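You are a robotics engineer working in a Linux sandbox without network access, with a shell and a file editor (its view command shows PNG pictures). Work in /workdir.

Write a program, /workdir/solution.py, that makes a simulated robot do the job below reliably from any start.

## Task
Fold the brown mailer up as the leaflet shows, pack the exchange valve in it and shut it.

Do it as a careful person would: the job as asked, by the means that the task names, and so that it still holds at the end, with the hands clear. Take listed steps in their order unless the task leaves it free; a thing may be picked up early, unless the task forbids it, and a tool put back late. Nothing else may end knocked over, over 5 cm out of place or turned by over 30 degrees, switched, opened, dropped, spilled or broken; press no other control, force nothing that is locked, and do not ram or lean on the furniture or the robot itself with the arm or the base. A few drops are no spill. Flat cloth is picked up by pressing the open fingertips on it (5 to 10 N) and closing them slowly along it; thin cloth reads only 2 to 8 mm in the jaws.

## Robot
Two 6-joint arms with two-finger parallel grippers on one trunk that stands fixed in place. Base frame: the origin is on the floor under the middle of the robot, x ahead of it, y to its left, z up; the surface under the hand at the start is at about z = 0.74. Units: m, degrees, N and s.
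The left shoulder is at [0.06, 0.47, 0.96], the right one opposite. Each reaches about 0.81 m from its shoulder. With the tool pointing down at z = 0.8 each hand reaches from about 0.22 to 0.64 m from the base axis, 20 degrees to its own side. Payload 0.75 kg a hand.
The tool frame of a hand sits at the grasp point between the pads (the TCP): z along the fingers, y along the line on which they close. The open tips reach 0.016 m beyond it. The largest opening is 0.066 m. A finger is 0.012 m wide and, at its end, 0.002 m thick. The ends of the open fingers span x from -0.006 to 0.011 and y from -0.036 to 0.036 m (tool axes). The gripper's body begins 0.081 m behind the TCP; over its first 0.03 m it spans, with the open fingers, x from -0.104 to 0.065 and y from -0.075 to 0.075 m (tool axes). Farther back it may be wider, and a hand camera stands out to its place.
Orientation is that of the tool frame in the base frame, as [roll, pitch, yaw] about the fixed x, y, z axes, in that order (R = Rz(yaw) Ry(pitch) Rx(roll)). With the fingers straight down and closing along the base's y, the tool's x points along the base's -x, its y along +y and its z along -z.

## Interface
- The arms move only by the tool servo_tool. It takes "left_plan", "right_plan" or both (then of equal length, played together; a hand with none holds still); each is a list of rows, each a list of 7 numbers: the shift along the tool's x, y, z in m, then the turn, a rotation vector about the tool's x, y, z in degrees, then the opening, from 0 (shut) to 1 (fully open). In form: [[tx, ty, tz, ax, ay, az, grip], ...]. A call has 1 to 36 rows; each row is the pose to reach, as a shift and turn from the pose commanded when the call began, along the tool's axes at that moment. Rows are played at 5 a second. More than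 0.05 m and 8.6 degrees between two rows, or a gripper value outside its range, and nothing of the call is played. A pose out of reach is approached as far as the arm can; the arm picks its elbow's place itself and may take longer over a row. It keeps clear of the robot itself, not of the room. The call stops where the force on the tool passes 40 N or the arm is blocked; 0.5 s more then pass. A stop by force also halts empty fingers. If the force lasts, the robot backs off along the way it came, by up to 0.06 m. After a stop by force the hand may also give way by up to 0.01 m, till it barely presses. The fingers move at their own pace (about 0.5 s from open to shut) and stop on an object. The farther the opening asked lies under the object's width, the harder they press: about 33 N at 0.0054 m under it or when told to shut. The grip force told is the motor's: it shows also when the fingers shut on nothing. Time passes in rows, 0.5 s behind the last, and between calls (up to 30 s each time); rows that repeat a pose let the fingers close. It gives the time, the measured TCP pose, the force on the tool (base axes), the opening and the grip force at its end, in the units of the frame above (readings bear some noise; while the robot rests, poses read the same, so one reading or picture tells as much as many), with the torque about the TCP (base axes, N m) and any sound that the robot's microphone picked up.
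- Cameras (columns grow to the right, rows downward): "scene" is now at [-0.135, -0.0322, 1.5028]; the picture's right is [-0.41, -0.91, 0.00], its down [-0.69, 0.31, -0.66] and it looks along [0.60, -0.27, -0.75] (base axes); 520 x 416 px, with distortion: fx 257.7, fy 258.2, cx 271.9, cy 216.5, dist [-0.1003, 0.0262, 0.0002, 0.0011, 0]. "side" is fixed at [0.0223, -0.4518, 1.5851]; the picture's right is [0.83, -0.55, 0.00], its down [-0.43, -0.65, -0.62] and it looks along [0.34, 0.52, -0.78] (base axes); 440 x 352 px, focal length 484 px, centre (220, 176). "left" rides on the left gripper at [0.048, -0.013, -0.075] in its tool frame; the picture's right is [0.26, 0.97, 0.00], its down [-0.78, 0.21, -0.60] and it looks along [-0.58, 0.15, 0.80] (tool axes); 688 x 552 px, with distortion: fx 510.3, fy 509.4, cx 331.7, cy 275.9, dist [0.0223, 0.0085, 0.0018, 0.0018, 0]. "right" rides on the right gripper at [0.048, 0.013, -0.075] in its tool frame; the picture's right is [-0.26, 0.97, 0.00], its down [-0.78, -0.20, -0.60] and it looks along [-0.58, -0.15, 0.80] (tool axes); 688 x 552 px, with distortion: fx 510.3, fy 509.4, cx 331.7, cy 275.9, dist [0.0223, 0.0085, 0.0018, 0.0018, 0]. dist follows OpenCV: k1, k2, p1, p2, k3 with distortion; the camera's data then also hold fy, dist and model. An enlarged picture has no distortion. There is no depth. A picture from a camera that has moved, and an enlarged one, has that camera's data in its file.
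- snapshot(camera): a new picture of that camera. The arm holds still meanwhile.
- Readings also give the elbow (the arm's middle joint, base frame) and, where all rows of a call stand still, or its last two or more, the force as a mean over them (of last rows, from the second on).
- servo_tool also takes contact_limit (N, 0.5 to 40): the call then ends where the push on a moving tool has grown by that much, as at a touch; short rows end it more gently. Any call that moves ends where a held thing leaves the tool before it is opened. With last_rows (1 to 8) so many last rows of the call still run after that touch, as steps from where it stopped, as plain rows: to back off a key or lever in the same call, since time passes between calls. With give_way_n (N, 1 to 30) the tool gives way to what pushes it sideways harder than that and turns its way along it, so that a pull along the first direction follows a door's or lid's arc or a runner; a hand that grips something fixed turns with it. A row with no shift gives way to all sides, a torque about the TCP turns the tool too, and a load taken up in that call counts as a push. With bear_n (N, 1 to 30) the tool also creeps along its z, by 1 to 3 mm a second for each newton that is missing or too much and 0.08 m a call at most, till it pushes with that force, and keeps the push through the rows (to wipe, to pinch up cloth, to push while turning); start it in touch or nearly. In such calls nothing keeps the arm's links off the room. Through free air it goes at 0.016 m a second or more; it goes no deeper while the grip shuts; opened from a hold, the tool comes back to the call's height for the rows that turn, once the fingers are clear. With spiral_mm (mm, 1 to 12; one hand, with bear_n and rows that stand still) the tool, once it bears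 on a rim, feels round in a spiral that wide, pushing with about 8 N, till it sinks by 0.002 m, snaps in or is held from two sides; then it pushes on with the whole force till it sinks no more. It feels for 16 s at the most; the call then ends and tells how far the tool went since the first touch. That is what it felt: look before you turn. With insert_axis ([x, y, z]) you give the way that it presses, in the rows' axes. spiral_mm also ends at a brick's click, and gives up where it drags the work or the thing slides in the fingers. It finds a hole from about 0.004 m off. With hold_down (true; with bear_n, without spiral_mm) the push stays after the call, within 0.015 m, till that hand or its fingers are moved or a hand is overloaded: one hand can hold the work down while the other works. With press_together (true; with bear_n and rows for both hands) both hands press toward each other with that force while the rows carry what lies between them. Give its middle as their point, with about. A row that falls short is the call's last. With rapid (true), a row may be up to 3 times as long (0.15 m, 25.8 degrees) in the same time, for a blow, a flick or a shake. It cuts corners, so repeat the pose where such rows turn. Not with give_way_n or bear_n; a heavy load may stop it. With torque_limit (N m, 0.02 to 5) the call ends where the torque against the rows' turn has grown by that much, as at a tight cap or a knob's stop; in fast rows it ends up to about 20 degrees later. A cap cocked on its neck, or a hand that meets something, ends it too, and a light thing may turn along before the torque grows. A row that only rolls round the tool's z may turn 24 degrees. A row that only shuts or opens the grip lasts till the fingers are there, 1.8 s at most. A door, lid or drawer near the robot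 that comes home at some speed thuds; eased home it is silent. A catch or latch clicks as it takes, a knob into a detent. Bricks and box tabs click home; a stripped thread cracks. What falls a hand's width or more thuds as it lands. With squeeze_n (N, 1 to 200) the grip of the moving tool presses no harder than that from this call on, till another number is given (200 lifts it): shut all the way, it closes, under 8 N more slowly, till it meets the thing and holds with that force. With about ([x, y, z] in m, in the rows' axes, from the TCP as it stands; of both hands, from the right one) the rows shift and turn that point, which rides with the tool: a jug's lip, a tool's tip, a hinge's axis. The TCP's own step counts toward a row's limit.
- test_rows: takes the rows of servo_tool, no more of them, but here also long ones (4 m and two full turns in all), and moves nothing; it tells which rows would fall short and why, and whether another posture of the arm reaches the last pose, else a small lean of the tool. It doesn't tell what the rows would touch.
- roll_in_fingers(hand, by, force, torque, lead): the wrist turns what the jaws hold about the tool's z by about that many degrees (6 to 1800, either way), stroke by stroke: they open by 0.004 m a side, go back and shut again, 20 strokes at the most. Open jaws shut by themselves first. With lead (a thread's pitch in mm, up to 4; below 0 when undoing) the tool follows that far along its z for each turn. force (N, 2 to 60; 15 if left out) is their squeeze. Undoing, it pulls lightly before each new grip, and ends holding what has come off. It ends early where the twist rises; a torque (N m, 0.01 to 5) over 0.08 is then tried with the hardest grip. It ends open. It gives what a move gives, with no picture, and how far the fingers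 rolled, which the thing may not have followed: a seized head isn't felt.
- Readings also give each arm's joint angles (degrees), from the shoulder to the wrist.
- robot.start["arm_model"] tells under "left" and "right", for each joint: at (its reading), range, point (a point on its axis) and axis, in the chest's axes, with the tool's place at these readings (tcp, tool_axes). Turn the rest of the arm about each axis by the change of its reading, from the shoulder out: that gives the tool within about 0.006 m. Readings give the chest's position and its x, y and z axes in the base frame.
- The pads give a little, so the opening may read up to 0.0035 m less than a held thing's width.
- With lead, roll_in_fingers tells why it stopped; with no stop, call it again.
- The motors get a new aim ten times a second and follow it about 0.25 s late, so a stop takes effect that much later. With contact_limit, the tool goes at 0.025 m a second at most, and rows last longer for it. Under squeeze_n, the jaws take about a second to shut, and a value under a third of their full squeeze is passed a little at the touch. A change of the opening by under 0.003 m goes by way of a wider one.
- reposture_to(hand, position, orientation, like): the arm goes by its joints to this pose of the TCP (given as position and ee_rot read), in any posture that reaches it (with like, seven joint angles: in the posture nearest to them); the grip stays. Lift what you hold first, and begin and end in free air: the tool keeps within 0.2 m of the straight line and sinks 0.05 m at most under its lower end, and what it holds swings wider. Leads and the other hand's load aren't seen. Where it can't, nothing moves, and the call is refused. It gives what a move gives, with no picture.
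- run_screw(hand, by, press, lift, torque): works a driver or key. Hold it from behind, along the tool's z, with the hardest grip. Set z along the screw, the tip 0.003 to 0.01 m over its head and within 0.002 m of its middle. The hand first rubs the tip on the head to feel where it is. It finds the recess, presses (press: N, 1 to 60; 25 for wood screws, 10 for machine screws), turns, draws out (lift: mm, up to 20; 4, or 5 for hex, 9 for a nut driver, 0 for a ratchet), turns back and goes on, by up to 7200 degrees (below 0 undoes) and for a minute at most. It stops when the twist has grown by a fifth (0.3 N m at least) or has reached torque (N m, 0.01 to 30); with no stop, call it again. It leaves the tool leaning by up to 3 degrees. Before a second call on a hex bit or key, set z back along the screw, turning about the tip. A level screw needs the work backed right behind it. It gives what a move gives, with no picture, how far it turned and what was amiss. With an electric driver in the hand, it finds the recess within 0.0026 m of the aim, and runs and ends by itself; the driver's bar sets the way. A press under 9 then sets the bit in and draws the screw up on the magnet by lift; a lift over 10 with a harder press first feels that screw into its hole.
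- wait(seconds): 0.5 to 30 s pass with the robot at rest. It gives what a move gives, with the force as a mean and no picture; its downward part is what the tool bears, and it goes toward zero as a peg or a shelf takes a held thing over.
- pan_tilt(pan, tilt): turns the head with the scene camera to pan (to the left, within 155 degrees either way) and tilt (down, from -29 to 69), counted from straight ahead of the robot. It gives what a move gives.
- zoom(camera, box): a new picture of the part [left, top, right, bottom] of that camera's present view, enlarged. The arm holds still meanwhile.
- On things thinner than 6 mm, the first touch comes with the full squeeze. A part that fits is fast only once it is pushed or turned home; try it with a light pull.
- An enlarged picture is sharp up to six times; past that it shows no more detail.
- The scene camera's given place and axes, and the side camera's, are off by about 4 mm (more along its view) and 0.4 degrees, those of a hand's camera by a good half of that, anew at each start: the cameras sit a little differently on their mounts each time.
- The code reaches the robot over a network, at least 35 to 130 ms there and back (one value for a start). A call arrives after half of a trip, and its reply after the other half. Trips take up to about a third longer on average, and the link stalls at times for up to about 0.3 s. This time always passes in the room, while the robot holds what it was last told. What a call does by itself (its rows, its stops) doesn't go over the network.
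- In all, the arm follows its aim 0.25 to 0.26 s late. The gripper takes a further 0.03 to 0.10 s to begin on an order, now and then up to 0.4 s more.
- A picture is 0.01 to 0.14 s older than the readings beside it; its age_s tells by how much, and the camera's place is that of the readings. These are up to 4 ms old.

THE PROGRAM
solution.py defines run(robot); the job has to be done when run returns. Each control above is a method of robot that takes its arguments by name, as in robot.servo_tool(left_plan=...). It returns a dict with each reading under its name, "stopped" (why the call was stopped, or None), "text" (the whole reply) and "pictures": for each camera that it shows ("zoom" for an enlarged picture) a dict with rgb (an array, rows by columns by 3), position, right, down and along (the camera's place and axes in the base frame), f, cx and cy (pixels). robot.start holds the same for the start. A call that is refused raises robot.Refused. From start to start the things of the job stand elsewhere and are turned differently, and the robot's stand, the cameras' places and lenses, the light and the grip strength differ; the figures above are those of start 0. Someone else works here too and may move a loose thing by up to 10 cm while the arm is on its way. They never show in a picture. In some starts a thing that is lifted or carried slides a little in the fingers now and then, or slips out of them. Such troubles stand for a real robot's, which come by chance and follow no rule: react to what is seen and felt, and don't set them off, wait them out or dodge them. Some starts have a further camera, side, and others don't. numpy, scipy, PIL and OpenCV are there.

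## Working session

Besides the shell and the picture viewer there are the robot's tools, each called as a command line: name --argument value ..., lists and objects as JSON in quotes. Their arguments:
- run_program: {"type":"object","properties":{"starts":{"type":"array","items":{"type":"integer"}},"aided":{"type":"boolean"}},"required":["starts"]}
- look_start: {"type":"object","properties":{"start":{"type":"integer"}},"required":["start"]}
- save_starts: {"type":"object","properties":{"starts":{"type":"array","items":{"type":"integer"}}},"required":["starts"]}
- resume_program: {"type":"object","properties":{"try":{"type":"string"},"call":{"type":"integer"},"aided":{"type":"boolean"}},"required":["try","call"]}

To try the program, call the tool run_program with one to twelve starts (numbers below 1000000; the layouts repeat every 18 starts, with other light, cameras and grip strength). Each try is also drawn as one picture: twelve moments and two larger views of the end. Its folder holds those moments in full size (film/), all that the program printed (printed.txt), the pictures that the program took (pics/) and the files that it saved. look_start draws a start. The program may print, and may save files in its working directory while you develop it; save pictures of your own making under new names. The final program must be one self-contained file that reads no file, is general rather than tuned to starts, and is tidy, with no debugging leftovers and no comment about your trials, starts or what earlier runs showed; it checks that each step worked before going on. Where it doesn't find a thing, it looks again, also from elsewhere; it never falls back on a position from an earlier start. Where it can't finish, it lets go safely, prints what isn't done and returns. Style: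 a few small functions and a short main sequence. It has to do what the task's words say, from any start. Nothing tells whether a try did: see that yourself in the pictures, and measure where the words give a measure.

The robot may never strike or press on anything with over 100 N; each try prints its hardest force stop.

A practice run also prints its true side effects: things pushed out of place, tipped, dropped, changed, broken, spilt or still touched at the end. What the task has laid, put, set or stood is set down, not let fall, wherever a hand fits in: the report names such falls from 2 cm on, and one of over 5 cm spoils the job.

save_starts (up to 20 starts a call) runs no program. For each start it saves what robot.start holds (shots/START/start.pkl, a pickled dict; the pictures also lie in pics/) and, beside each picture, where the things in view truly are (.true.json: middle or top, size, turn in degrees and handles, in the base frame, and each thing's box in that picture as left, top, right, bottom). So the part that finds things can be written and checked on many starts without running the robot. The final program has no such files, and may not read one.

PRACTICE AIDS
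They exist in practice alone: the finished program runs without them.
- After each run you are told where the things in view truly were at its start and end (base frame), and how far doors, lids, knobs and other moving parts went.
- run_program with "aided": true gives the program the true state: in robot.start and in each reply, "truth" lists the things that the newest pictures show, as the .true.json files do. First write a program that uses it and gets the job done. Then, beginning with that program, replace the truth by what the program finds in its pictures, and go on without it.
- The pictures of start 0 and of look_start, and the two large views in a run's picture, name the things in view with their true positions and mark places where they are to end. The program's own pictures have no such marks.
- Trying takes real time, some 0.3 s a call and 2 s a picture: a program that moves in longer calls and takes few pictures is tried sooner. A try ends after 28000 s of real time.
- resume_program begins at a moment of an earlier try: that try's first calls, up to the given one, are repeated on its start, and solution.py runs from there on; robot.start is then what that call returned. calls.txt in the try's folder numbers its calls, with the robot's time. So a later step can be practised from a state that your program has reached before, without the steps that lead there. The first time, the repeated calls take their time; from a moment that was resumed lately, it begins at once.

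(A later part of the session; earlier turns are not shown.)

run_program --starts '[80,81,82,84,86,87,88,89,90,94]'

```text
start 80: the program ran to its end; ended at 984 s after 325 calls; force stops 0; side effects: none; picture: runs/091_start80/film.png
truly, at the start (base frame, m): brown mailer middle [0.372, 0.148, 0.741], turned -87.0 degrees; exchange valve middle [0.345, -0.143, 0.763], turned 45.0 degrees; brown mailer inside top [0.376, 0.149, 0.743], turned -87.0 degrees; brown mailer left wall top middle [0.362, 0.308, 0.741], turned to 0.0 degrees (shut 90.0, open 0.0); brown mailer left inner wall middle [0.36, 0.34, 0.741], turned to 0.0 degrees (shut 90.0, open 0.0); brown mailer left outer wall middle [0.364, 0.276, 0.741], turned to -0.0 degrees (shut 90.0, open 0.0); brown mailer left back ear middle [0.451, 0.274, 0.741], turned to 0.0 degrees (shut 90.0, open 0.0); brown mailer left front ear middle [0.278, 0.264, 0.741], turned to -0.0 degrees (shut 90.0, open 0.0); brown mailer right inner wall middle [0.383, -0.043, 0.741], turned to 0.0 degrees (shut 90.0, open 0.0); brown mailer left lid wing middle [0.541, 0.267, 0.741], turned to 0.0 degrees (shut 90.0, open 0.0); brown mailer right wall top middle [0.381, -0.011, 0.741], turned to 0.0 degrees (shut 90.0, open 0.0); brown mailer back wall middle [0.46, 0.154, 0.741], turned to -0.0 degrees (shut 90.0, open 0.0); brown mailer right outer wall middle [0.379, 0.021, 0.741], turned to -0.0 degrees (shut 90.0, open 0.0); brown mailer right front ear middle [0.293, 0.022, 0.741], turned to -0.0 degrees (shut 90.0, open 0.0); brown mailer front wall middle [0.284, 0.143, 0.741], turned to 0.0 degrees (shut 90.0, open 0.0); brown mailer lid middle [0.546, 0.159, 0.741], turned to -0.0 degrees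 (shut 90.0, open 0.0)
truly, at the end (base frame, m): brown mailer middle [0.403, 0.001, 0.741], turned -92.0 degrees; exchange valve middle [0.405, 0.001, 0.766], turned 88.0 degrees; brown mailer inside top [0.407, 0.001, 0.743], turned -92.0 degrees; brown mailer left wall top middle [0.405, 0.096, 0.8], turned to 89.3 degrees (shut 90.0, open 0.0); brown mailer right wall top middle [0.4, -0.095, 0.8], turned to 86.7 degrees (shut 90.0, open 0.0); brown mailer left outer wall middle [0.405, 0.099, 0.771], turned to 89.5 degrees (shut 90.0, open 0.0); brown mailer right outer wall middle [0.4, -0.098, 0.771], turned to 89.5 degrees (shut 90.0, open 0.0); brown mailer left front ear middle [0.37, 0.097, 0.771], turned to 89.5 degrees (shut 90.0, open 0.0); brown mailer right front ear middle [0.365, -0.093, 0.771], turned to 89.6 degrees (shut 90.0, open 0.0); brown mailer left inner wall middle [0.405, 0.092, 0.771], turned to 90.0 degrees (shut 90.0, open 0.0); brown mailer right inner wall middle [0.4, -0.091, 0.771], turned to 92.6 degrees (shut 90.0, open 0.0); brown mailer left lid wing middle [0.405, 0.087, 0.776], turned to 91.4 degrees (shut 90.0, open 0.0); brown mailer right lid wing middle [0.401, -0.086, 0.776], turned to 92.0 degrees (shut 90.0, open 0.0); brown mailer right back ear middle [0.433, -0.095, 0.769], turned to 89.5 degrees (shut 90.0, open 0.0); brown mailer left back ear middle [0.438, 0.095, 0.769], turned to 89.5 degrees (shut 90.0, open 0.0); brown mailer lid middle [0.403, 0.001, 0.797], turned to 91.3 degrees (shut 90.0, open 0.0)
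truly, parts that move: brown mailer left wall top turns from 90 (shut) to 0 (open) degrees: 0 at the start, 0 to 98.6 on the way, 89.3 at the end; brown mailer left inner wall turns from 90 (shut) to 0 (open) degrees: 0 at the start, 0 to 109 on the way, 90 at the end; brown mailer left outer wall turns from 90 (shut) to 0 (open) degrees: -0 at the start, -0 to 90.7 on the way, 89.5 at the end; brown mailer left back ear turns from 90 (shut) to 0 (open) degrees: 0 at the start, -58.1 to 152.9 on the way, 89.5 at the end; brown mailer left front ear turns from 90 (shut) to 0 (open) degrees: -0 at the start, -44.6 to 156 on the way, 89.5 at the end; brown mailer right inner wall turns from 90 (shut) to 0 (open) degrees: 0 at the start, 0 to 109.1 on the way, 92.6 at the end; brown mailer left lid wing turns from 90 (shut) to 0 (open) degrees: 0 at the start, -16.1 to 157.1 on the way, 91.4 at the end; brown mailer right wall top turns from 90 (shut) to 0 (open) degrees: 0 at the start, -0.4 to 98.6 on the way, 86.7 at the end
The mailer is folded, packed and shut.

start 81: the program ran to its end; ended at 1027 s after 330 calls; force stops 0; side effects: none; picture: runs/091_start81/film.png
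truly, at the start (base frame, m): brown mailer middle [0.331, 0.122, 0.741], turned -91.0 degrees; exchange valve middle [0.255, -0.172, 0.763], turned 132.0 degrees; brown mailer inside top [0.335, 0.122, 0.743], turned -91.0 degrees; brown mailer right inner wall middle [0.327, -0.069, 0.741], turned to 0.0 degrees (shut 90.0, open 0.0); brown mailer right wall top middle [0.328, -0.037, 0.741], turned to 0.0 degrees (shut 90.0, open 0.0); brown mailer right outer wall middle [0.328, -0.005, 0.741], turned to -0.0 degrees (shut 90.0, open 0.0); brown mailer right back ear middle [0.415, 0.0, 0.741], turned to 0.0 degrees (shut 90.0, open 0.0); brown mailer right front ear middle [0.242, 0.003, 0.741], turned to -0.0 degrees (shut 90.0, open 0.0); brown mailer left outer wall middle [0.333, 0.25, 0.741], turned to -0.0 degrees (shut 90.0, open 0.0); brown mailer left wall top middle [0.334, 0.282, 0.741], turned to 0.0 degrees (shut 90.0, open 0.0); brown mailer left back ear middle [0.42, 0.242, 0.741], turned to 0.0 degrees (shut 90.0, open 0.0); brown mailer left inner wall middle [0.334, 0.314, 0.741], turned to 0.0 degrees (shut 90.0, open 0.0); brown mailer right lid wing middle [0.504, 0.011, 0.741], turned to 0.0 degrees (shut 90.0, open 0.0); brown mailer left front ear middle [0.246, 0.245, 0.741], turned to -0.0 degrees (shut 90.0, open 0.0); brown mailer back wall middle [0.419, 0.121, 0.741], turned to -0.0 degrees (shut 90.0, open 0.0); brown mailer front wall middle [0.243, 0.124, 0.741], turned to 0.0 degrees (shut 90.0, open 0.0)
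truly, at the end (base frame, m): brown mailer middle [0.439, -0.023, 0.741], turned -105.0 degrees; exchange valve middle [0.442, -0.024, 0.766], turned 78.0 degrees; brown mailer inside top [0.443, -0.024, 0.743], turned -105.0 degrees; brown mailer right lid wing middle [0.415, -0.106, 0.816], turned to 90.6 degrees (shut 90.0, open 0.0); brown mailer right wall top middle [0.415, -0.115, 0.8], turned to 89.3 degrees (shut 90.0, open 0.0); brown mailer left lid wing middle [0.459, 0.062, 0.816], turned to 89.7 degrees (shut 90.0, open 0.0); brown mailer right outer wall middle [0.414, -0.118, 0.771], turned to 89.5 degrees (shut 90.0, open 0.0); brown mailer left wall top middle [0.463, 0.069, 0.8], turned to 85.7 degrees (shut 90.0, open 0.0); brown mailer right back ear middle [0.446, -0.123, 0.769], turned to 89.5 degrees (shut 90.0, open 0.0); brown mailer right inner wall middle [0.416, -0.112, 0.771], turned to 90.0 degrees (shut 90.0, open 0.0); brown mailer right front ear middle [0.384, -0.107, 0.769], turned to 89.5 degrees (shut 90.0, open 0.0); brown mailer left outer wall middle [0.464, 0.072, 0.771], turned to 89.5 degrees (shut 90.0, open 0.0); brown mailer left inner wall middle [0.462, 0.065, 0.771], turned to 93.5 degrees (shut 90.0, open 0.0); brown mailer left back ear middle [0.494, 0.061, 0.769], turned to 89.5 degrees (shut 90.0, open 0.0); brown mailer tuck flap middle [0.381, -0.008, 0.856], turned to 56.6 degrees (shut 90.0, open 0.0); brown mailer lid middle [0.449, -0.026, 0.833], turned to 53.6 degrees (shut 90.0, open 0.0)
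truly, parts that move: brown mailer right inner wall turns from 90 (shut) to 0 (open) degrees: 0 at the start, 0 to 103.3 on the way, 90 at the end; brown mailer right wall top turns from 90 (shut) to 0 (open) degrees: 0 at the start, -1.6 to 98.5 on the way, 89.3 at the end; brown mailer right outer wall turns from 90 (shut) to 0 (open) degrees: -0 at the start, -0 to 90.6 on the way, 89.5 at the end; brown mailer right back ear turns from 90 (shut) to 0 (open) degrees: 0 at the start, -62.9 to 155 on the way, 89.5 at the end; brown mailer right front ear turns from 90 (shut) to 0 (open) degrees: -0 at the start, -32.2 to 152.7 on the way, 89.5 at the end; brown mailer left outer wall turns from 90 (shut) to 0 (open) degrees: -0 at the start, -0 to 90.7 on the way, 89.5 at the end; brown mailer left wall top turns from 90 (shut) to 0 (open) degrees: 0 at the start, 0 to 98.8 on the way, 85.7 at the end; brown mailer left back ear turns from 90 (shut) to 0 (open) degrees: 0 at the start, -62.9 to 153.2 on the way, 89.5 at the end
The mailer is folded, packed and shut.

start 82: the program ran to its end; ended at 1009 s after 319 calls; force stops 0; side effects: none; picture: runs/091_start82/film.png
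truly, at the start (base frame, m): brown mailer middle [0.323, -0.024, 0.741], turned -101.0 degrees; exchange valve middle [0.445, -0.252, 0.763], turned 21.0 degrees; brown mailer inside top [0.327, -0.025, 0.743], turned -101.0 degrees; brown mailer right back ear middle [0.384, -0.16, 0.741], turned to 0.0 degrees (shut 90.0, open 0.0); brown mailer left outer wall middle [0.348, 0.101, 0.741], turned to -0.0 degrees (shut 90.0, open 0.0); brown mailer right lid wing middle [0.474, -0.165, 0.741], turned to 0.0 degrees (shut 90.0, open 0.0); brown mailer right inner wall middle [0.285, -0.212, 0.741], turned to 0.0 degrees (shut 90.0, open 0.0); brown mailer left back ear middle [0.432, 0.077, 0.741], turned to 0.0 degrees (shut 90.0, open 0.0); brown mailer left wall top middle [0.354, 0.132, 0.741], turned to 0.0 degrees (shut 90.0, open 0.0); brown mailer back wall middle [0.409, -0.042, 0.741], turned to -0.0 degrees (shut 90.0, open 0.0); brown mailer right wall top middle [0.291, -0.181, 0.741], turned to 0.0 degrees (shut 90.0, open 0.0); brown mailer left front ear middle [0.262, 0.111, 0.741], turned to -0.0 degrees (shut 90.0, open 0.0); brown mailer front wall middle [0.237, -0.007, 0.741], turned to 0.0 degrees (shut 90.0, open 0.0); brown mailer left inner wall middle [0.361, 0.164, 0.741], turned to 0.0 degrees (shut 90.0, open 0.0); brown mailer right outer wall middle [0.298, -0.149, 0.741], turned to -0.0 degrees (shut 90.0, open 0.0); brown mailer left lid wing middle [0.516, 0.047, 0.741], turned to 0.0 degrees (shut 90.0, open 0.0)
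truly, at the end (base frame, m): brown mailer middle [0.399, 0.002, 0.741], turned -90.0 degrees; exchange valve middle [0.404, 0.003, 0.766], turned 90.0 degrees; brown mailer inside top [0.403, 0.002, 0.743], turned -90.0 degrees; brown mailer left wall top middle [0.399, 0.097, 0.8], turned to 87.2 degrees (shut 90.0, open 0.0); brown mailer right wall top middle [0.398, -0.094, 0.8], turned to 90.0 degrees (shut 90.0, open 0.0); brown mailer left outer wall middle [0.399, 0.1, 0.771], turned to 89.5 degrees (shut 90.0, open 0.0); brown mailer left front ear middle [0.365, 0.097, 0.77], turned to 89.5 degrees (shut 90.0, open 0.0); brown mailer right outer wall middle [0.398, -0.097, 0.771], turned to 89.5 degrees (shut 90.0, open 0.0); brown mailer left inner wall middle [0.399, 0.093, 0.771], turned to 92.0 degrees (shut 90.0, open 0.0); brown mailer left lid wing middle [0.399, 0.088, 0.776], turned to 90.5 degrees (shut 90.0, open 0.0); brown mailer right front ear middle [0.364, -0.093, 0.77], turned to 89.5 degrees (shut 90.0, open 0.0); brown mailer right inner wall middle [0.398, -0.09, 0.771], turned to 89.3 degrees (shut 90.0, open 0.0); brown mailer left back ear middle [0.432, 0.097, 0.769], turned to 89.5 degrees (shut 90.0, open 0.0); brown mailer right lid wing middle [0.398, -0.085, 0.776], turned to 91.6 degrees (shut 90.0, open 0.0); brown mailer right back ear middle [0.43, -0.094, 0.769], turned to 89.5 degrees (shut 90.0, open 0.0); brown mailer lid middle [0.399, 0.002, 0.797], turned to 91.1 degrees (shut 90.0, open 0.0)
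truly, parts that move: brown mailer right back ear turns from 90 (shut) to 0 (open) degrees: 0 at the start, -56.4 to 155.3 on the way, 89.5 at the end; brown mailer left outer wall turns from 90 (shut) to 0 (open) degrees: -0 at the start, -0 to 90.6 on the way, 89.5 at the end; brown mailer right lid wing turns from 90 (shut) to 0 (open) degrees: 0 at the start, 0 to 155 on the way, 91.6 at the end; brown mailer right inner wall turns from 90 (shut) to 0 (open) degrees: 0 at the start, 0 to 110.5 on the way, 89.3 at the end; brown mailer left back ear turns from 90 (shut) to 0 (open) degrees: 0 at the start, -56.4 to 153.5 on the way, 89.5 at the end; brown mailer left wall top turns from 90 (shut) to 0 (open) degrees: 0 at the start, -0.5 to 99 on the way, 87.2 at the end; brown mailer back wall turns from 90 (shut) to 0 (open) degrees: -0 at the start, -0 to 155.5 on the way, 91.3 at the end; brown mailer right wall top turns from 90 (shut) to 0 (open) degrees: 0 at the start, -1.6 to 98.7 on the way, 90 at the end
The mailer is folded, packed and shut.

start 84: the program ran to its end; ended at 1016 s after 336 calls; force stops 1, the hardest at 40 N; side effects: none; picture: runs/091_start84/film.png
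truly, at the start (base frame, m): brown mailer middle [0.252, 0.181, 0.741], turned -104.0 degrees; exchange valve middle [0.503, -0.156, 0.763], turned -174.0 degrees; brown mailer inside top [0.256, 0.18, 0.743], turned -104.0 degrees; brown mailer left back ear middle [0.365, 0.278, 0.741], turned to 0.0 degrees (shut 90.0, open 0.0); brown mailer left lid wing middle [0.448, 0.245, 0.741], turned to 0.0 degrees (shut 90.0, open 0.0); brown mailer left inner wall middle [0.297, 0.367, 0.741], turned to 0.0 degrees (shut 90.0, open 0.0); brown mailer left wall top middle [0.29, 0.337, 0.741], turned to 0.0 degrees (shut 90.0, open 0.0); brown mailer left outer wall middle [0.282, 0.305, 0.741], turned to -0.0 degrees (shut 90.0, open 0.0); brown mailer right lid wing middle [0.397, 0.034, 0.741], turned to 0.0 degrees (shut 90.0, open 0.0); brown mailer right back ear middle [0.308, 0.043, 0.741], turned to 0.0 degrees (shut 90.0, open 0.0); brown mailer right inner wall middle [0.207, -0.005, 0.741], turned to 0.0 degrees (shut 90.0, open 0.0); brown mailer right wall top middle [0.214, 0.026, 0.741], turned to 0.0 degrees (shut 90.0, open 0.0); brown mailer back wall middle [0.338, 0.16, 0.741], turned to -0.0 degrees (shut 90.0, open 0.0); brown mailer lid middle [0.422, 0.14, 0.741], turned to -0.0 degrees (shut 90.0, open 0.0); brown mailer right outer wall middle [0.222, 0.057, 0.741], turned to -0.0 degrees (shut 90.0, open 0.0); brown mailer left front ear middle [0.196, 0.319, 0.741], turned to -0.0 degrees (shut 90.0, open 0.0)
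truly, at the end (base frame, m): brown mailer middle [0.403, -0.009, 0.741], turned -91.0 degrees; exchange valve middle [0.409, -0.01, 0.766], turned -92.0 degrees; brown mailer inside top [0.407, -0.009, 0.743], turned -91.0 degrees; brown mailer left wall top middle [0.405, 0.086, 0.8], turned to 87.7 degrees (shut 90.0, open 0.0); brown mailer right wall top middle [0.4, -0.104, 0.8], turned to 87.7 degrees (shut 90.0, open 0.0); brown mailer left outer wall middle [0.405, 0.09, 0.771], turned to 89.5 degrees (shut 90.0, open 0.0); brown mailer right outer wall middle [0.4, -0.107, 0.771], turned to 89.5 degrees (shut 90.0, open 0.0); brown mailer left front ear middle [0.372, 0.087, 0.77], turned to 89.5 degrees (shut 90.0, open 0.0); brown mailer left inner wall middle [0.405, 0.083, 0.771], turned to 91.6 degrees (shut 90.0, open 0.0); brown mailer left lid wing middle [0.405, 0.078, 0.776], turned to 89.0 degrees (shut 90.0, open 0.0); brown mailer right inner wall middle [0.401, -0.1, 0.771], turned to 91.6 degrees (shut 90.0, open 0.0); brown mailer right lid wing middle [0.401, -0.095, 0.776], turned to 91.6 degrees (shut 90.0, open 0.0); brown mailer left back ear middle [0.438, 0.085, 0.769], turned to 89.5 degrees (shut 90.0, open 0.0); brown mailer right back ear middle [0.433, -0.105, 0.769], turned to 89.5 degrees (shut 90.0, open 0.0); brown mailer lid middle [0.404, -0.009, 0.797], turned to 91.3 degrees (shut 90.0, open 0.0); brown mailer front wall middle [0.343, -0.007, 0.77], turned to 89.0 degrees (shut 90.0, open 0.0)
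truly, parts that move: brown mailer left back ear turns from 90 (shut) to 0 (open) degrees: 0 at the start, -63.3 to 155.2 on the way, 89.5 at the end; brown mailer left lid wing turns from 90 (shut) to 0 (open) degrees: 0 at the start, -16.1 to 158.6 on the way, 89 at the end; brown mailer left inner wall turns from 90 (shut) to 0 (open) degrees: 0 at the start, 0 to 97.8 on the way, 91.6 at the end; brown mailer left wall top turns from 90 (shut) to 0 (open) degrees: 0 at the start, -0.2 to 98.9 on the way, 87.7 at the end; brown mailer left outer wall turns from 90 (shut) to 0 (open) degrees: -0 at the start, -0.1 to 90.6 on the way, 89.5 at the end; brown mailer right lid wing turns from 90 (shut) to 0 (open) degrees: 0 at the start, 0 to 157.2 on the way, 91.6 at the end; brown mailer right back ear turns from 90 (shut) to 0 (open) degrees: 0 at the start, -63.3 to 153.8 on the way, 89.5 at the end; brown mailer right inner wall turns from 90 (shut) to 0 (open) degrees: 0 at the start, 0 to 100.2 on the way, 91.6 at the end
roll the right side into its slots: a move was stopped (stopped in row 9 (right hand): the force on the tool passed its limit at 40 N (the readings are from after the stop); the commanded pose is now the measured one)
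The mailer is folded, packed and shut.

start 86: the program ran to its end; ended at 965 s after 310 calls; force stops 0; side effects: none; picture: runs/091_start86/film.png
truly, at the start (base frame, m): brown mailer middle [0.3, -0.049, 0.741], turned -99.0 degrees; exchange valve middle [0.498, -0.265, 0.763], turned -148.0 degrees; brown mailer inside top [0.304, -0.05, 0.743], turned -99.0 degrees; brown mailer right inner wall middle [0.269, -0.238, 0.741], turned to 0.0 degrees (shut 90.0, open 0.0); brown mailer right wall top middle [0.274, -0.207, 0.741], turned to 0.0 degrees (shut 90.0, open 0.0); brown mailer right back ear middle [0.366, -0.183, 0.741], turned to 0.0 degrees (shut 90.0, open 0.0); brown mailer left outer wall middle [0.321, 0.077, 0.741], turned to -0.0 degrees (shut 90.0, open 0.0); brown mailer left front ear middle [0.235, 0.084, 0.741], turned to -0.0 degrees (shut 90.0, open 0.0); brown mailer left wall top middle [0.326, 0.108, 0.741], turned to 0.0 degrees (shut 90.0, open 0.0); brown mailer right lid wing middle [0.456, -0.185, 0.741], turned to 0.0 degrees (shut 90.0, open 0.0); brown mailer right outer wall middle [0.28, -0.175, 0.741], turned to -0.0 degrees (shut 90.0, open 0.0); brown mailer front wall middle [0.214, -0.035, 0.741], turned to 0.0 degrees (shut 90.0, open 0.0); brown mailer left inner wall middle [0.332, 0.14, 0.741], turned to 0.0 degrees (shut 90.0, open 0.0); brown mailer left back ear middle [0.406, 0.056, 0.741], turned to 0.0 degrees (shut 90.0, open 0.0); brown mailer back wall middle [0.387, -0.064, 0.741], turned to -0.0 degrees (shut 90.0, open 0.0); brown mailer right front ear middle [0.195, -0.154, 0.741], turned to -0.0 degrees (shut 90.0, open 0.0)
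truly, at the end (base frame, m): brown mailer middle [0.399, -0.003, 0.741], turned -92.0 degrees; exchange valve middle [0.403, -0.003, 0.766], turned -94.0 degrees; brown mailer inside top [0.403, -0.003, 0.743], turned -92.0 degrees; brown mailer left wall top middle [0.403, 0.092, 0.8], turned to 87.8 degrees (shut 90.0, open 0.0); brown mailer right wall top middle [0.395, -0.098, 0.8], turned to 88.4 degrees (shut 90.0, open 0.0); brown mailer left outer wall middle [0.403, 0.095, 0.771], turned to 89.5 degrees (shut 90.0, open 0.0); brown mailer right outer wall middle [0.395, -0.102, 0.771], turned to 89.5 degrees (shut 90.0, open 0.0); brown mailer left front ear middle [0.37, 0.093, 0.77], turned to 89.5 degrees (shut 90.0, open 0.0); brown mailer right front ear middle [0.362, -0.097, 0.77], turned to 89.5 degrees (shut 90.0, open 0.0); brown mailer left inner wall middle [0.403, 0.088, 0.771], turned to 91.5 degrees (shut 90.0, open 0.0); brown mailer left lid wing middle [0.403, 0.084, 0.776], turned to 90.3 degrees (shut 90.0, open 0.0); brown mailer right inner wall middle [0.395, -0.094, 0.771], turned to 90.9 degrees (shut 90.0, open 0.0); brown mailer right lid wing middle [0.396, -0.09, 0.776], turned to 89.5 degrees (shut 90.0, open 0.0); brown mailer right back ear middle [0.427, -0.099, 0.769], turned to 89.5 degrees (shut 90.0, open 0.0); brown mailer left back ear middle [0.435, 0.091, 0.769], turned to 89.5 degrees (shut 90.0, open 0.0); brown mailer lid middle [0.4, -0.003, 0.797], turned to 91.2 degrees (shut 90.0, open 0.0)
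truly, parts that move: brown mailer right inner wall turns from 90 (shut) to 0 (open) degrees: 0 at the start, -0.1 to 100.6 on the way, 90.9 at the end; brown mailer right wall top turns from 90 (shut) to 0 (open) degrees: 0 at the start, -1.5 to 98.6 on the way, 88.4 at the end; brown mailer right back ear turns from 90 (shut) to 0 (open) degrees: 0 at the start, -63.7 to 155 on the way, 89.5 at the end; brown mailer left outer wall turns from 90 (shut) to 0 (open) degrees: -0 at the start, -0 to 90.6 on the way, 89.5 at the end; brown mailer left front ear turns from 90 (shut) to 0 (open) degrees: -0 at the start, -30.3 to 150 on the way, 89.5 at the end; brown mailer left wall top turns from 90 (shut) to 0 (open) degrees: 0 at the start, -0.1 to 98.7 on the way, 87.8 at the end; brown mailer right lid wing turns from 90 (shut) to 0 (open) degrees: 0 at the start, 0 to 156.8 on the way, 89.5 at the end; brown mailer right outer wall turns from 90 (shut) to 0 (open) degrees: -0 at the start, -0 to 90.6 on the way, 89.5 at the end
The mailer is folded, packed and shut.

start 87: the program ran to its end; ended at 949 s after 312 calls; force stops 0; side effects: none; picture: runs/091_start87/film.png
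truly, at the start (base frame, m): brown mailer middle [0.295, 0.089, 0.741], turned -109.0 degrees; exchange valve middle [0.386, -0.307, 0.763], turned 80.0 degrees; brown mailer inside top [0.299, 0.087, 0.743], turned -109.0 degrees; brown mailer back wall middle [0.378, 0.06, 0.741], turned to -0.0 degrees (shut 90.0, open 0.0); brown mailer left outer wall middle [0.336, 0.209, 0.741], turned to -0.0 degrees (shut 90.0, open 0.0); brown mailer left back ear middle [0.416, 0.176, 0.741], turned to 0.0 degrees (shut 90.0, open 0.0); brown mailer front wall middle [0.212, 0.117, 0.741], turned to 0.0 degrees (shut 90.0, open 0.0); brown mailer left wall top middle [0.346, 0.24, 0.741], turned to 0.0 degrees (shut 90.0, open 0.0); brown mailer left front ear middle [0.251, 0.231, 0.741], turned to -0.0 degrees (shut 90.0, open 0.0); brown mailer right inner wall middle [0.234, -0.093, 0.741], turned to 0.0 degrees (shut 90.0, open 0.0); brown mailer left inner wall middle [0.356, 0.27, 0.741], turned to 0.0 degrees (shut 90.0, open 0.0); brown mailer right back ear middle [0.338, -0.054, 0.741], turned to 0.0 degrees (shut 90.0, open 0.0); brown mailer right wall top middle [0.244, -0.063, 0.741], turned to 0.0 degrees (shut 90.0, open 0.0); brown mailer lid middle [0.46, 0.033, 0.741], turned to -0.0 degrees (shut 90.0, open 0.0); brown mailer left lid wing middle [0.496, 0.135, 0.741], turned to 0.0 degrees (shut 90.0, open 0.0); brown mailer right outer wall middle [0.254, -0.032, 0.741], turned to -0.0 degrees (shut 90.0, open 0.0)
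truly, at the end (base frame, m): brown mailer middle [0.408, -0.004, 0.741], turned -91.0 degrees; exchange valve middle [0.414, -0.003, 0.766], turned 87.0 degrees; brown mailer inside top [0.412, -0.004, 0.743], turned -91.0 degrees; brown mailer left wall top middle [0.41, 0.091, 0.8], turned to 86.0 degrees (shut 90.0, open 0.0); brown mailer right wall top middle [0.406, -0.099, 0.8], turned to 87.4 degrees (shut 90.0, open 0.0); brown mailer left outer wall middle [0.41, 0.094, 0.771], turned to 89.5 degrees (shut 90.0, open 0.0); brown mailer left front ear middle [0.377, 0.092, 0.77], turned to 89.5 degrees (shut 90.0, open 0.0); brown mailer right outer wall middle [0.406, -0.103, 0.771], turned to 89.5 degrees (shut 90.0, open 0.0); brown mailer left inner wall middle [0.41, 0.087, 0.771], turned to 93.2 degrees (shut 90.0, open 0.0); brown mailer left lid wing middle [0.41, 0.082, 0.776], turned to 91.2 degrees (shut 90.0, open 0.0); brown mailer right front ear middle [0.373, -0.099, 0.77], turned to 89.5 degrees (shut 90.0, open 0.0); brown mailer right inner wall middle [0.406, -0.096, 0.771], turned to 91.9 degrees (shut 90.0, open 0.0); brown mailer left back ear middle [0.442, 0.09, 0.769], turned to 89.5 degrees (shut 90.0, open 0.0); brown mailer right lid wing middle [0.406, -0.09, 0.776], turned to 92.1 degrees (shut 90.0, open 0.0); brown mailer right back ear middle [0.438, -0.1, 0.769], turned to 89.5 degrees (shut 90.0, open 0.0); brown mailer lid middle [0.408, -0.004, 0.797], turned to 91.1 degrees (shut 90.0, open 0.0)
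truly, parts that move: brown mailer back wall turns from 90 (shut) to 0 (open) degrees: -0 at the start, -0 to 152.6 on the way, 91.3 at the end; brown mailer left outer wall turns from 90 (shut) to 0 (open) degrees: -0 at the start, -0 to 90.5 on the way, 89.5 at the end; brown mailer left back ear turns from 90 (shut) to 0 (open) degrees: 0 at the start, -45.9 to 151 on the way, 89.5 at the end; brown mailer front wall turns from 90 (shut) to 0 (open) degrees: 0 at the start, 0 to 150.1 on the way, 89 at the end; brown mailer left wall top turns from 90 (shut) to 0 (open) degrees: 0 at the start, -0.1 to 99 on the way, 86 at the end; brown mailer left front ear turns from 90 (shut) to 0 (open) degrees: -0 at the start, -35 to 149.9 on the way, 89.5 at the end; brown mailer right inner wall turns from 90 (shut) to 0 (open) degrees: 0 at the start, 0 to 100.5 on the way, 91.9 at the end; brown mailer left inner wall turns from 90 (shut) to 0 (open) degrees: 0 at the start, 0 to 100.1 on the way, 93.2 at the end
The mailer is folded, packed and shut.

start 88: the program ran to its end; ended at 1024 s after 332 calls; force stops 0; side effects: none; picture: runs/091_start88/film.png
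truly, at the start (base frame, m): brown mailer middle [0.396, 0.105, 0.741], turned -59.0 degrees; exchange valve middle [0.577, -0.202, 0.763], turned 105.0 degrees; brown mailer inside top [0.399, 0.107, 0.743], turned -59.0 degrees; brown mailer left outer wall middle [0.33, 0.214, 0.741], turned to -0.0 degrees (shut 90.0, open 0.0); brown mailer left wall top middle [0.313, 0.241, 0.741], turned to 0.0 degrees (shut 90.0, open 0.0); brown mailer left back ear middle [0.407, 0.253, 0.741], turned to 0.0 degrees (shut 90.0, open 0.0); brown mailer left inner wall middle [0.296, 0.268, 0.741], turned to 0.0 degrees (shut 90.0, open 0.0); brown mailer left front ear middle [0.259, 0.163, 0.741], turned to -0.0 degrees (shut 90.0, open 0.0); brown mailer back wall middle [0.471, 0.151, 0.741], turned to -0.0 degrees (shut 90.0, open 0.0); brown mailer front wall middle [0.321, 0.059, 0.741], turned to 0.0 degrees (shut 90.0, open 0.0); brown mailer left lid wing middle [0.489, 0.289, 0.741], turned to 0.0 degrees (shut 90.0, open 0.0); brown mailer lid middle [0.545, 0.196, 0.741], turned to -0.0 degrees (shut 90.0, open 0.0); valve body middle [0.505, -0.957, 0.758], turned -90.0 degrees; armature needle middle [0.615, -0.883, 0.769], turned -90.0 degrees; valve parts block middle [0.615, -0.905, 0.755], turned -90.0 degrees; brown mailer right outer wall middle [0.462, -0.004, 0.741], turned to -0.0 degrees (shut 90.0, open 0.0)
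truly, at the end (base frame, m): brown mailer middle [0.403, -0.002, 0.741], turned -92.0 degrees; exchange valve middle [0.407, -0.003, 0.766], turned 85.0 degrees; brown mailer inside top [0.407, -0.002, 0.743], turned -92.0 degrees; brown mailer left wall top middle [0.406, 0.093, 0.799], turned to 92.2 degrees (shut 90.0, open 0.0); brown mailer right wall top middle [0.4, -0.098, 0.8], turned to 89.5 degrees (shut 90.0, open 0.0); brown mailer left outer wall middle [0.406, 0.096, 0.771], turned to 89.5 degrees (shut 90.0, open 0.0); brown mailer left front ear middle [0.373, 0.094, 0.77], turned to 89.5 degrees (shut 90.0, open 0.0); brown mailer right outer wall middle [0.4, -0.101, 0.771], turned to 89.5 degrees (shut 90.0, open 0.0); brown mailer left inner wall middle [0.406, 0.089, 0.771], turned to 87.1 degrees (shut 90.0, open 0.0); brown mailer left lid wing middle [0.406, 0.084, 0.776], turned to 91.9 degrees (shut 90.0, open 0.0); brown mailer right front ear middle [0.367, -0.096, 0.77], turned to 89.5 degrees (shut 90.0, open 0.0); brown mailer right inner wall middle [0.4, -0.094, 0.771], turned to 89.8 degrees (shut 90.0, open 0.0); brown mailer left back ear middle [0.438, 0.092, 0.769], turned to 89.5 degrees (shut 90.0, open 0.0); brown mailer right lid wing middle [0.4, -0.089, 0.776], turned to 91.3 degrees (shut 90.0, open 0.0); brown mailer right back ear middle [0.432, -0.098, 0.769], turned to 89.5 degrees (shut 90.0, open 0.0); brown mailer lid middle [0.403, -0.002, 0.797], turned to 91.1 degrees (shut 90.0, open 0.0)
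truly, parts that move: brown mailer left outer wall turns from 90 (shut) to 0 (open) degrees: -0 at the start, -0 to 90.6 on the way, 89.5 at the end; brown mailer left wall top turns from 90 (shut) to 0 (open) degrees: 0 at the start, 0 to 98.6 on the way, 92.2 at the end; brown mailer left back ear turns from 90 (shut) to 0 (open) degrees: 0 at the start, -58.5 to 154.4 on the way, 89.5 at the end; brown mailer left inner wall turns from 90 (shut) to 0 (open) degrees: 0 at the start, 0 to 110.4 on the way, 87.1 at the end; brown mailer left front ear turns from 90 (shut) to 0 (open) degrees: -0 at the start, -35.8 to 152.2 on the way, 89.5 at the end; brown mailer back wall turns from 90 (shut) to 0 (open) degrees: -0 at the start, -0 to 156.1 on the way, 91.3 at the end; brown mailer front wall turns from 90 (shut) to 0 (open) degrees: 0 at the start, 0 to 150.3 on the way, 89 at the end; brown mailer left lid wing turns from 90 (shut) to 0 (open) degrees: 0 at the start, -16.7 to 156.3 on the way, 91.9 at the end
The mailer is folded, packed and shut.

start 89: the program ran to its end; ended at 1005 s after 325 calls; force stops 0; side effects: none; picture: runs/091_start89/film.png
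truly, at the start (base frame, m): brown mailer middle [0.281, 0.025, 0.741], turned -84.0 degrees; exchange valve middle [0.452, -0.28, 0.763], turned -82.0 degrees; brown mailer inside top [0.285, 0.026, 0.743], turned -84.0 degrees; brown mailer back wall middle [0.369, 0.034, 0.741], turned to -0.0 degrees (shut 90.0, open 0.0); brown mailer left back ear middle [0.355, 0.155, 0.741], turned to 0.0 degrees (shut 90.0, open 0.0); brown mailer lid middle [0.454, 0.043, 0.741], turned to -0.0 degrees (shut 90.0, open 0.0); brown mailer left outer wall middle [0.268, 0.152, 0.741], turned to -0.0 degrees (shut 90.0, open 0.0); brown mailer left lid wing middle [0.444, 0.151, 0.741], turned to 0.0 degrees (shut 90.0, open 0.0); brown mailer right back ear middle [0.38, -0.086, 0.741], turned to 0.0 degrees (shut 90.0, open 0.0); brown mailer left wall top middle [0.264, 0.184, 0.741], turned to 0.0 degrees (shut 90.0, open 0.0); brown mailer front wall middle [0.194, 0.016, 0.741], turned to 0.0 degrees (shut 90.0, open 0.0); brown mailer right outer wall middle [0.294, -0.102, 0.741], turned to -0.0 degrees (shut 90.0, open 0.0); brown mailer right lid wing middle [0.467, -0.064, 0.741], turned to 0.0 degrees (shut 90.0, open 0.0); brown mailer left inner wall middle [0.261, 0.216, 0.741], turned to 0.0 degrees (shut 90.0, open 0.0); brown mailer left front ear middle [0.182, 0.137, 0.741], turned to -0.0 degrees (shut 90.0, open 0.0); brown mailer tuck flap middle [0.537, 0.052, 0.741], turned to -0.0 degrees (shut 90.0, open 0.0)
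truly, at the end (base frame, m): brown mailer middle [0.402, 0.008, 0.741], turned -91.0 degrees; exchange valve middle [0.406, 0.01, 0.766], turned -90.0 degrees; brown mailer inside top [0.406, 0.008, 0.743], turned -91.0 degrees; brown mailer left wall top middle [0.403, 0.104, 0.8], turned to 89.8 degrees (shut 90.0, open 0.0); brown mailer right wall top middle [0.4, -0.087, 0.8], turned to 86.4 degrees (shut 90.0, open 0.0); brown mailer left outer wall middle [0.403, 0.107, 0.771], turned to 89.5 degrees (shut 90.0, open 0.0); brown mailer left front ear middle [0.369, 0.104, 0.771], turned to 89.5 degrees (shut 90.0, open 0.0); brown mailer right outer wall middle [0.4, -0.09, 0.771], turned to 89.5 degrees (shut 90.0, open 0.0); brown mailer left inner wall middle [0.403, 0.1, 0.771], turned to 89.5 degrees (shut 90.0, open 0.0); brown mailer left lid wing middle [0.403, 0.094, 0.776], turned to 92.5 degrees (shut 90.0, open 0.0); brown mailer right front ear middle [0.366, -0.086, 0.771], turned to 89.5 degrees (shut 90.0, open 0.0); brown mailer right inner wall middle [0.4, -0.083, 0.771], turned to 92.9 degrees (shut 90.0, open 0.0); brown mailer right lid wing middle [0.4, -0.078, 0.776], turned to 90.8 degrees (shut 90.0, open 0.0); brown mailer left back ear middle [0.436, 0.103, 0.769], turned to 89.5 degrees (shut 90.0, open 0.0); brown mailer right back ear middle [0.432, -0.087, 0.769], turned to 89.5 degrees (shut 90.0, open 0.0); brown mailer lid middle [0.402, 0.008, 0.797], turned to 91.1 degrees (shut 90.0, open 0.0)
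truly, parts that move: brown mailer back wall turns from 90 (shut) to 0 (open) degrees: -0 at the start, -0 to 154.2 on the way, 91.3 at the end; brown mailer left back ear turns from 90 (shut) to 0 (open) degrees: 0 at the start, -52 to 152.1 on the way, 89.5 at the end; brown mailer lid turns from 90 (shut) to 0 (open) degrees: -0 at the start, -3.1 to 91.1 on the way, 91.1 at the end; brown mailer left outer wall turns from 90 (shut) to 0 (open) degrees: -0 at the start, -0 to 90.6 on the way, 89.5 at the end; brown mailer left lid wing turns from 90 (shut) to 0 (open) degrees: 0 at the start, -14.4 to 158.4 on the way, 92.5 at the end; brown mailer right back ear turns from 90 (shut) to 0 (open) degrees: 0 at the start, -52 to 151.7 on the way, 89.5 at the end; brown mailer left wall top turns from 90 (shut) to 0 (open) degrees: 0 at the start, 0 to 98.8 on the way, 89.8 at the end; brown mailer front wall turns from 90 (shut) to 0 (open) degrees: 0 at the start, 0 to 151.2 on the way, 87 at the end
The mailer is folded, packed and shut.

start 90: the program ran to its end; ended at 959 s after 304 calls; force stops 0; side effects: none; picture: runs/091_start90/film.png
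truly, at the start (base frame, m): brown mailer middle [0.287, -0.005, 0.741], turned -66.0 degrees; exchange valve middle [0.435, -0.263, 0.763], turned -63.0 degrees; brown mailer inside top [0.29, -0.003, 0.743], turned -66.0 degrees; brown mailer back wall middle [0.367, 0.031, 0.741], turned to -0.0 degrees (shut 90.0, open 0.0); brown mailer left back ear middle [0.317, 0.141, 0.741], turned to 0.0 degrees (shut 90.0, open 0.0); brown mailer right inner wall middle [0.365, -0.18, 0.741], turned to 0.0 degrees (shut 90.0, open 0.0); brown mailer lid middle [0.446, 0.066, 0.741], turned to -0.0 degrees (shut 90.0, open 0.0); brown mailer left lid wing middle [0.403, 0.166, 0.741], turned to 0.0 degrees (shut 90.0, open 0.0); brown mailer right wall top middle [0.352, -0.151, 0.741], turned to 0.0 degrees (shut 90.0, open 0.0); brown mailer left outer wall middle [0.235, 0.112, 0.741], turned to -0.0 degrees (shut 90.0, open 0.0); brown mailer right outer wall middle [0.338, -0.121, 0.741], turned to -0.0 degrees (shut 90.0, open 0.0); brown mailer left wall top middle [0.222, 0.141, 0.741], turned to 0.0 degrees (shut 90.0, open 0.0); brown mailer right front ear middle [0.257, -0.15, 0.741], turned to -0.0 degrees (shut 90.0, open 0.0); brown mailer left inner wall middle [0.209, 0.171, 0.741], turned to 0.0 degrees (shut 90.0, open 0.0); brown mailer right back ear middle [0.415, -0.08, 0.741], turned to 0.0 degrees (shut 90.0, open 0.0); brown mailer tuck flap middle [0.522, 0.1, 0.741], turned to -0.0 degrees (shut 90.0, open 0.0)
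truly, at the end (base frame, m): brown mailer middle [0.406, -0.005, 0.741], turned -94.0 degrees; exchange valve middle [0.413, -0.004, 0.766], turned -94.0 degrees; brown mailer inside top [0.41, -0.005, 0.743], turned -94.0 degrees; brown mailer left wall top middle [0.412, 0.09, 0.8], turned to 89.2 degrees (shut 90.0, open 0.0); brown mailer right wall top middle [0.4, -0.1, 0.799], turned to 91.2 degrees (shut 90.0, open 0.0); brown mailer left outer wall middle [0.412, 0.094, 0.771], turned to 89.5 degrees (shut 90.0, open 0.0); brown mailer left front ear middle [0.376, 0.092, 0.771], turned to 89.5 degrees (shut 90.0, open 0.0); brown mailer right outer wall middle [0.4, -0.103, 0.771], turned to 89.5 degrees (shut 90.0, open 0.0); brown mailer left inner wall middle [0.411, 0.086, 0.771], turned to 90.1 degrees (shut 90.0, open 0.0); brown mailer left lid wing middle [0.411, 0.082, 0.776], turned to 89.4 degrees (shut 90.0, open 0.0); brown mailer right front ear middle [0.365, -0.098, 0.771], turned to 89.5 degrees (shut 90.0, open 0.0); brown mailer right inner wall middle [0.4, -0.096, 0.771], turned to 88.1 degrees (shut 90.0, open 0.0); brown mailer right lid wing middle [0.4, -0.092, 0.776], turned to 89.7 degrees (shut 90.0, open 0.0); brown mailer left back ear middle [0.444, 0.088, 0.769], turned to 89.5 degrees (shut 90.0, open 0.0); brown mailer right back ear middle [0.432, -0.102, 0.769], turned to 89.5 degrees (shut 90.0, open 0.0); brown mailer lid middle [0.406, -0.005, 0.797], turned to 91.1 degrees (shut 90.0, open 0.0)
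truly, parts that move: brown mailer back wall turns from 90 (shut) to 0 (open) degrees: -0 at the start, -0 to 157.3 on the way, 91.3 at the end; brown mailer left back ear turns from 90 (shut) to 0 (open) degrees: 0 at the start, -62.4 to 151.7 on the way, 89.5 at the end; brown mailer right inner wall turns from 90 (shut) to 0 (open) degrees: 0 at the start, 0 to 109 on the way, 88.1 at the end; brown mailer lid turns from 90 (shut) to 0 (open) degrees: -0 at the start, -5.9 to 91.1 on the way, 91.1 at the end; brown mailer left lid wing turns from 90 (shut) to 0 (open) degrees: 0 at the start, -16.8 to 151.6 on the way, 89.4 at the end; brown mailer right wall top turns from 90 (shut) to 0 (open) degrees: 0 at the start, -1.5 to 98.5 on the way, 91.2 at the end; brown mailer left outer wall turns from 90 (shut) to 0 (open) degrees: -0 at the start, -0 to 90.5 on the way, 89.5 at the end; brown mailer right outer wall turns from 90 (shut) to 0 (open) degrees: -0 at the start, -0 to 90.6 on the way, 89.5 at the end
The mailer is folded, packed and shut.

start 94: the program ran to its end; ended at 976 s after 321 calls; force stops 0; side effects: none; picture: runs/091_start94/film.png
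truly, at the start (base frame, m): brown mailer middle [0.32, 0.021, 0.741], turned -83.0 degrees; exchange valve middle [0.491, -0.175, 0.763], turned 6.0 degrees; brown mailer inside top [0.324, 0.021, 0.743], turned -83.0 degrees; brown mailer left outer wall middle [0.306, 0.148, 0.741], turned to -0.0 degrees (shut 90.0, open 0.0); brown mailer left wall top middle [0.302, 0.18, 0.741], turned to 0.0 degrees (shut 90.0, open 0.0); brown mailer left back ear middle [0.393, 0.151, 0.741], turned to 0.0 degrees (shut 90.0, open 0.0); brown mailer left inner wall middle [0.299, 0.211, 0.741], turned to 0.0 degrees (shut 90.0, open 0.0); brown mailer left front ear middle [0.221, 0.131, 0.741], turned to -0.0 degrees (shut 90.0, open 0.0); brown mailer right inner wall middle [0.342, -0.17, 0.741], turned to 0.0 degrees (shut 90.0, open 0.0); brown mailer back wall middle [0.408, 0.031, 0.741], turned to -0.0 degrees (shut 90.0, open 0.0); brown mailer right wall top middle [0.339, -0.138, 0.741], turned to 0.0 degrees (shut 90.0, open 0.0); brown mailer front wall middle [0.233, 0.011, 0.741], turned to 0.0 degrees (shut 90.0, open 0.0); brown mailer right back ear middle [0.42, -0.09, 0.741], turned to 0.0 degrees (shut 90.0, open 0.0); brown mailer left lid wing middle [0.483, 0.148, 0.741], turned to 0.0 degrees (shut 90.0, open 0.0); brown mailer right outer wall middle [0.335, -0.106, 0.741], turned to -0.0 degrees (shut 90.0, open 0.0); brown mailer lid middle [0.494, 0.041, 0.741], turned to -0.0 degrees (shut 90.0, open 0.0)
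truly, at the end (base frame, m): brown mailer middle [0.403, -0.002, 0.741], turned -91.0 degrees; exchange valve middle [0.406, 0.002, 0.766], turned -91.0 degrees; brown mailer inside top [0.407, -0.002, 0.743], turned -91.0 degrees; brown mailer left wall top middle [0.405, 0.093, 0.799], turned to 91.9 degrees (shut 90.0, open 0.0); brown mailer right wall top middle [0.402, -0.097, 0.8], turned to 90.0 degrees (shut 90.0, open 0.0); brown mailer left outer wall middle [0.405, 0.096, 0.771], turned to 89.5 degrees (shut 90.0, open 0.0); brown mailer right outer wall middle [0.402, -0.101, 0.771], turned to 89.5 degrees (shut 90.0, open 0.0); brown mailer left front ear middle [0.372, 0.093, 0.77], turned to 89.5 degrees (shut 90.0, open 0.0); brown mailer right front ear middle [0.368, -0.097, 0.77], turned to 89.5 degrees (shut 90.0, open 0.0); brown mailer left inner wall middle [0.405, 0.089, 0.771], turned to 87.4 degrees (shut 90.0, open 0.0); brown mailer left lid wing middle [0.405, 0.085, 0.776], turned to 90.2 degrees (shut 90.0, open 0.0); brown mailer right inner wall middle [0.402, -0.094, 0.771], turned to 89.3 degrees (shut 90.0, open 0.0); brown mailer right lid wing middle [0.402, -0.088, 0.776], turned to 93.1 degrees (shut 90.0, open 0.0); brown mailer left back ear middle [0.437, 0.092, 0.769], turned to 89.5 degrees (shut 90.0, open 0.0); brown mailer right back ear middle [0.434, -0.098, 0.769], turned to 89.5 degrees (shut 90.0, open 0.0); brown mailer lid middle [0.404, -0.002, 0.797], turned to 91.1 degrees (shut 90.0, open 0.0)
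truly, parts that move: brown mailer left outer wall turns from 90 (shut) to 0 (open) degrees: -0 at the start, -0 to 90.5 on the way, 89.5 at the end; brown mailer left wall top turns from 90 (shut) to 0 (open) degrees: 0 at the start, 0 to 99.2 on the way, 91.9 at the end; brown mailer left back ear turns from 90 (shut) to 0 (open) degrees: 0 at the start, -56.2 to 151.7 on the way, 89.5 at the end; brown mailer left inner wall turns from 90 (shut) to 0 (open) degrees: 0 at the start, 0 to 99.1 on the way, 87.4 at the end; brown mailer left front ear turns from 90 (shut) to 0 (open) degrees: -0 at the start, -28.8 to 150.5 on the way, 89.5 at the end; brown mailer right inner wall turns from 90 (shut) to 0 (open) degrees: 0 at the start, 0 to 109.7 on the way, 89.3 at the end; brown mailer back wall turns from 90 (shut) to 0 (open) degrees: -0 at the start, -0 to 155.5 on the way, 91.3 at the end; brown mailer right wall top turns from 90 (shut) to 0 (open) degrees: 0 at the start, -0.3 to 98.6 on the way, 90 at the end
set the valve aside: a hand has lost its hold
The mailer is folded, packed and shut.
```

```bash
cd /workdir; ls runs | tail -15; ls runs/091_start81; cat runs/091_start81/printed.txt; tail -50 runs/091_start81/calls.txt | cut -c1-220; wc -l solution.py
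```

```text
088_start79
088_start83
088_start85
089_start76
090_start76
091_start80
091_start81
091_start82
091_start84
091_start86
091_start87
091_start88
091_start89
091_start90
091_start94
calls.txt
film
film.png
pics
printed.txt
solution.py
The mailer is folded, packed and shut.
281 845.3 s servo_tool
282 849.2 s reposture_to
283 854.3 s servo_tool
284 859.1 s servo_tool
285 862.8 s wait
286 866.9 s servo_tool
287 874.4 s servo_tool
288 882.0 s wait
289 885.6 s servo_tool
290 889.7 s servo_tool
291 889.8 s zoom
292 891.7 s reposture_to
293 896.8 s servo_tool
294 897.5 s servo_tool
295 899.1 s reposture_to
296 903.8 s servo_tool
297 908.6 s servo_tool
298 912.2 s wait
299 916.4 s servo_tool
300 923.4 s servo_tool
301 931.0 s wait
302 934.7 s servo_tool
303 938.5 s servo_tool
304 938.6 s zoom
305 943.4 s reposture_to
306 946.4 s servo_tool
307 949.1 s reposture_to
308 952.5 s servo_tool
309 955.8 s servo_tool
310 958.2 s servo_tool
311 959.8 s servo_tool
312 961.6 s servo_tool
313 963.6 s servo_tool
314 974.2 s wait
315 979.1 s servo_tool
316 984.7 s wait
317 984.8 s zoom
318 987.9 s reposture_to
319 990.9 s servo_tool
320 991.8 s reposture_to
321 995.2 s servo_tool
322 998.1 s servo_tool
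323 999.9 s servo_tool
324 1001.5 s servo_tool
325 1003.8 s servo_tool
326 1005.8 s servo_tool
327 1016.4 s wait
328 1021.3 s servo_tool
329 1026.9 s wait
330 1027.0 s zoom
1373 solution.py
```

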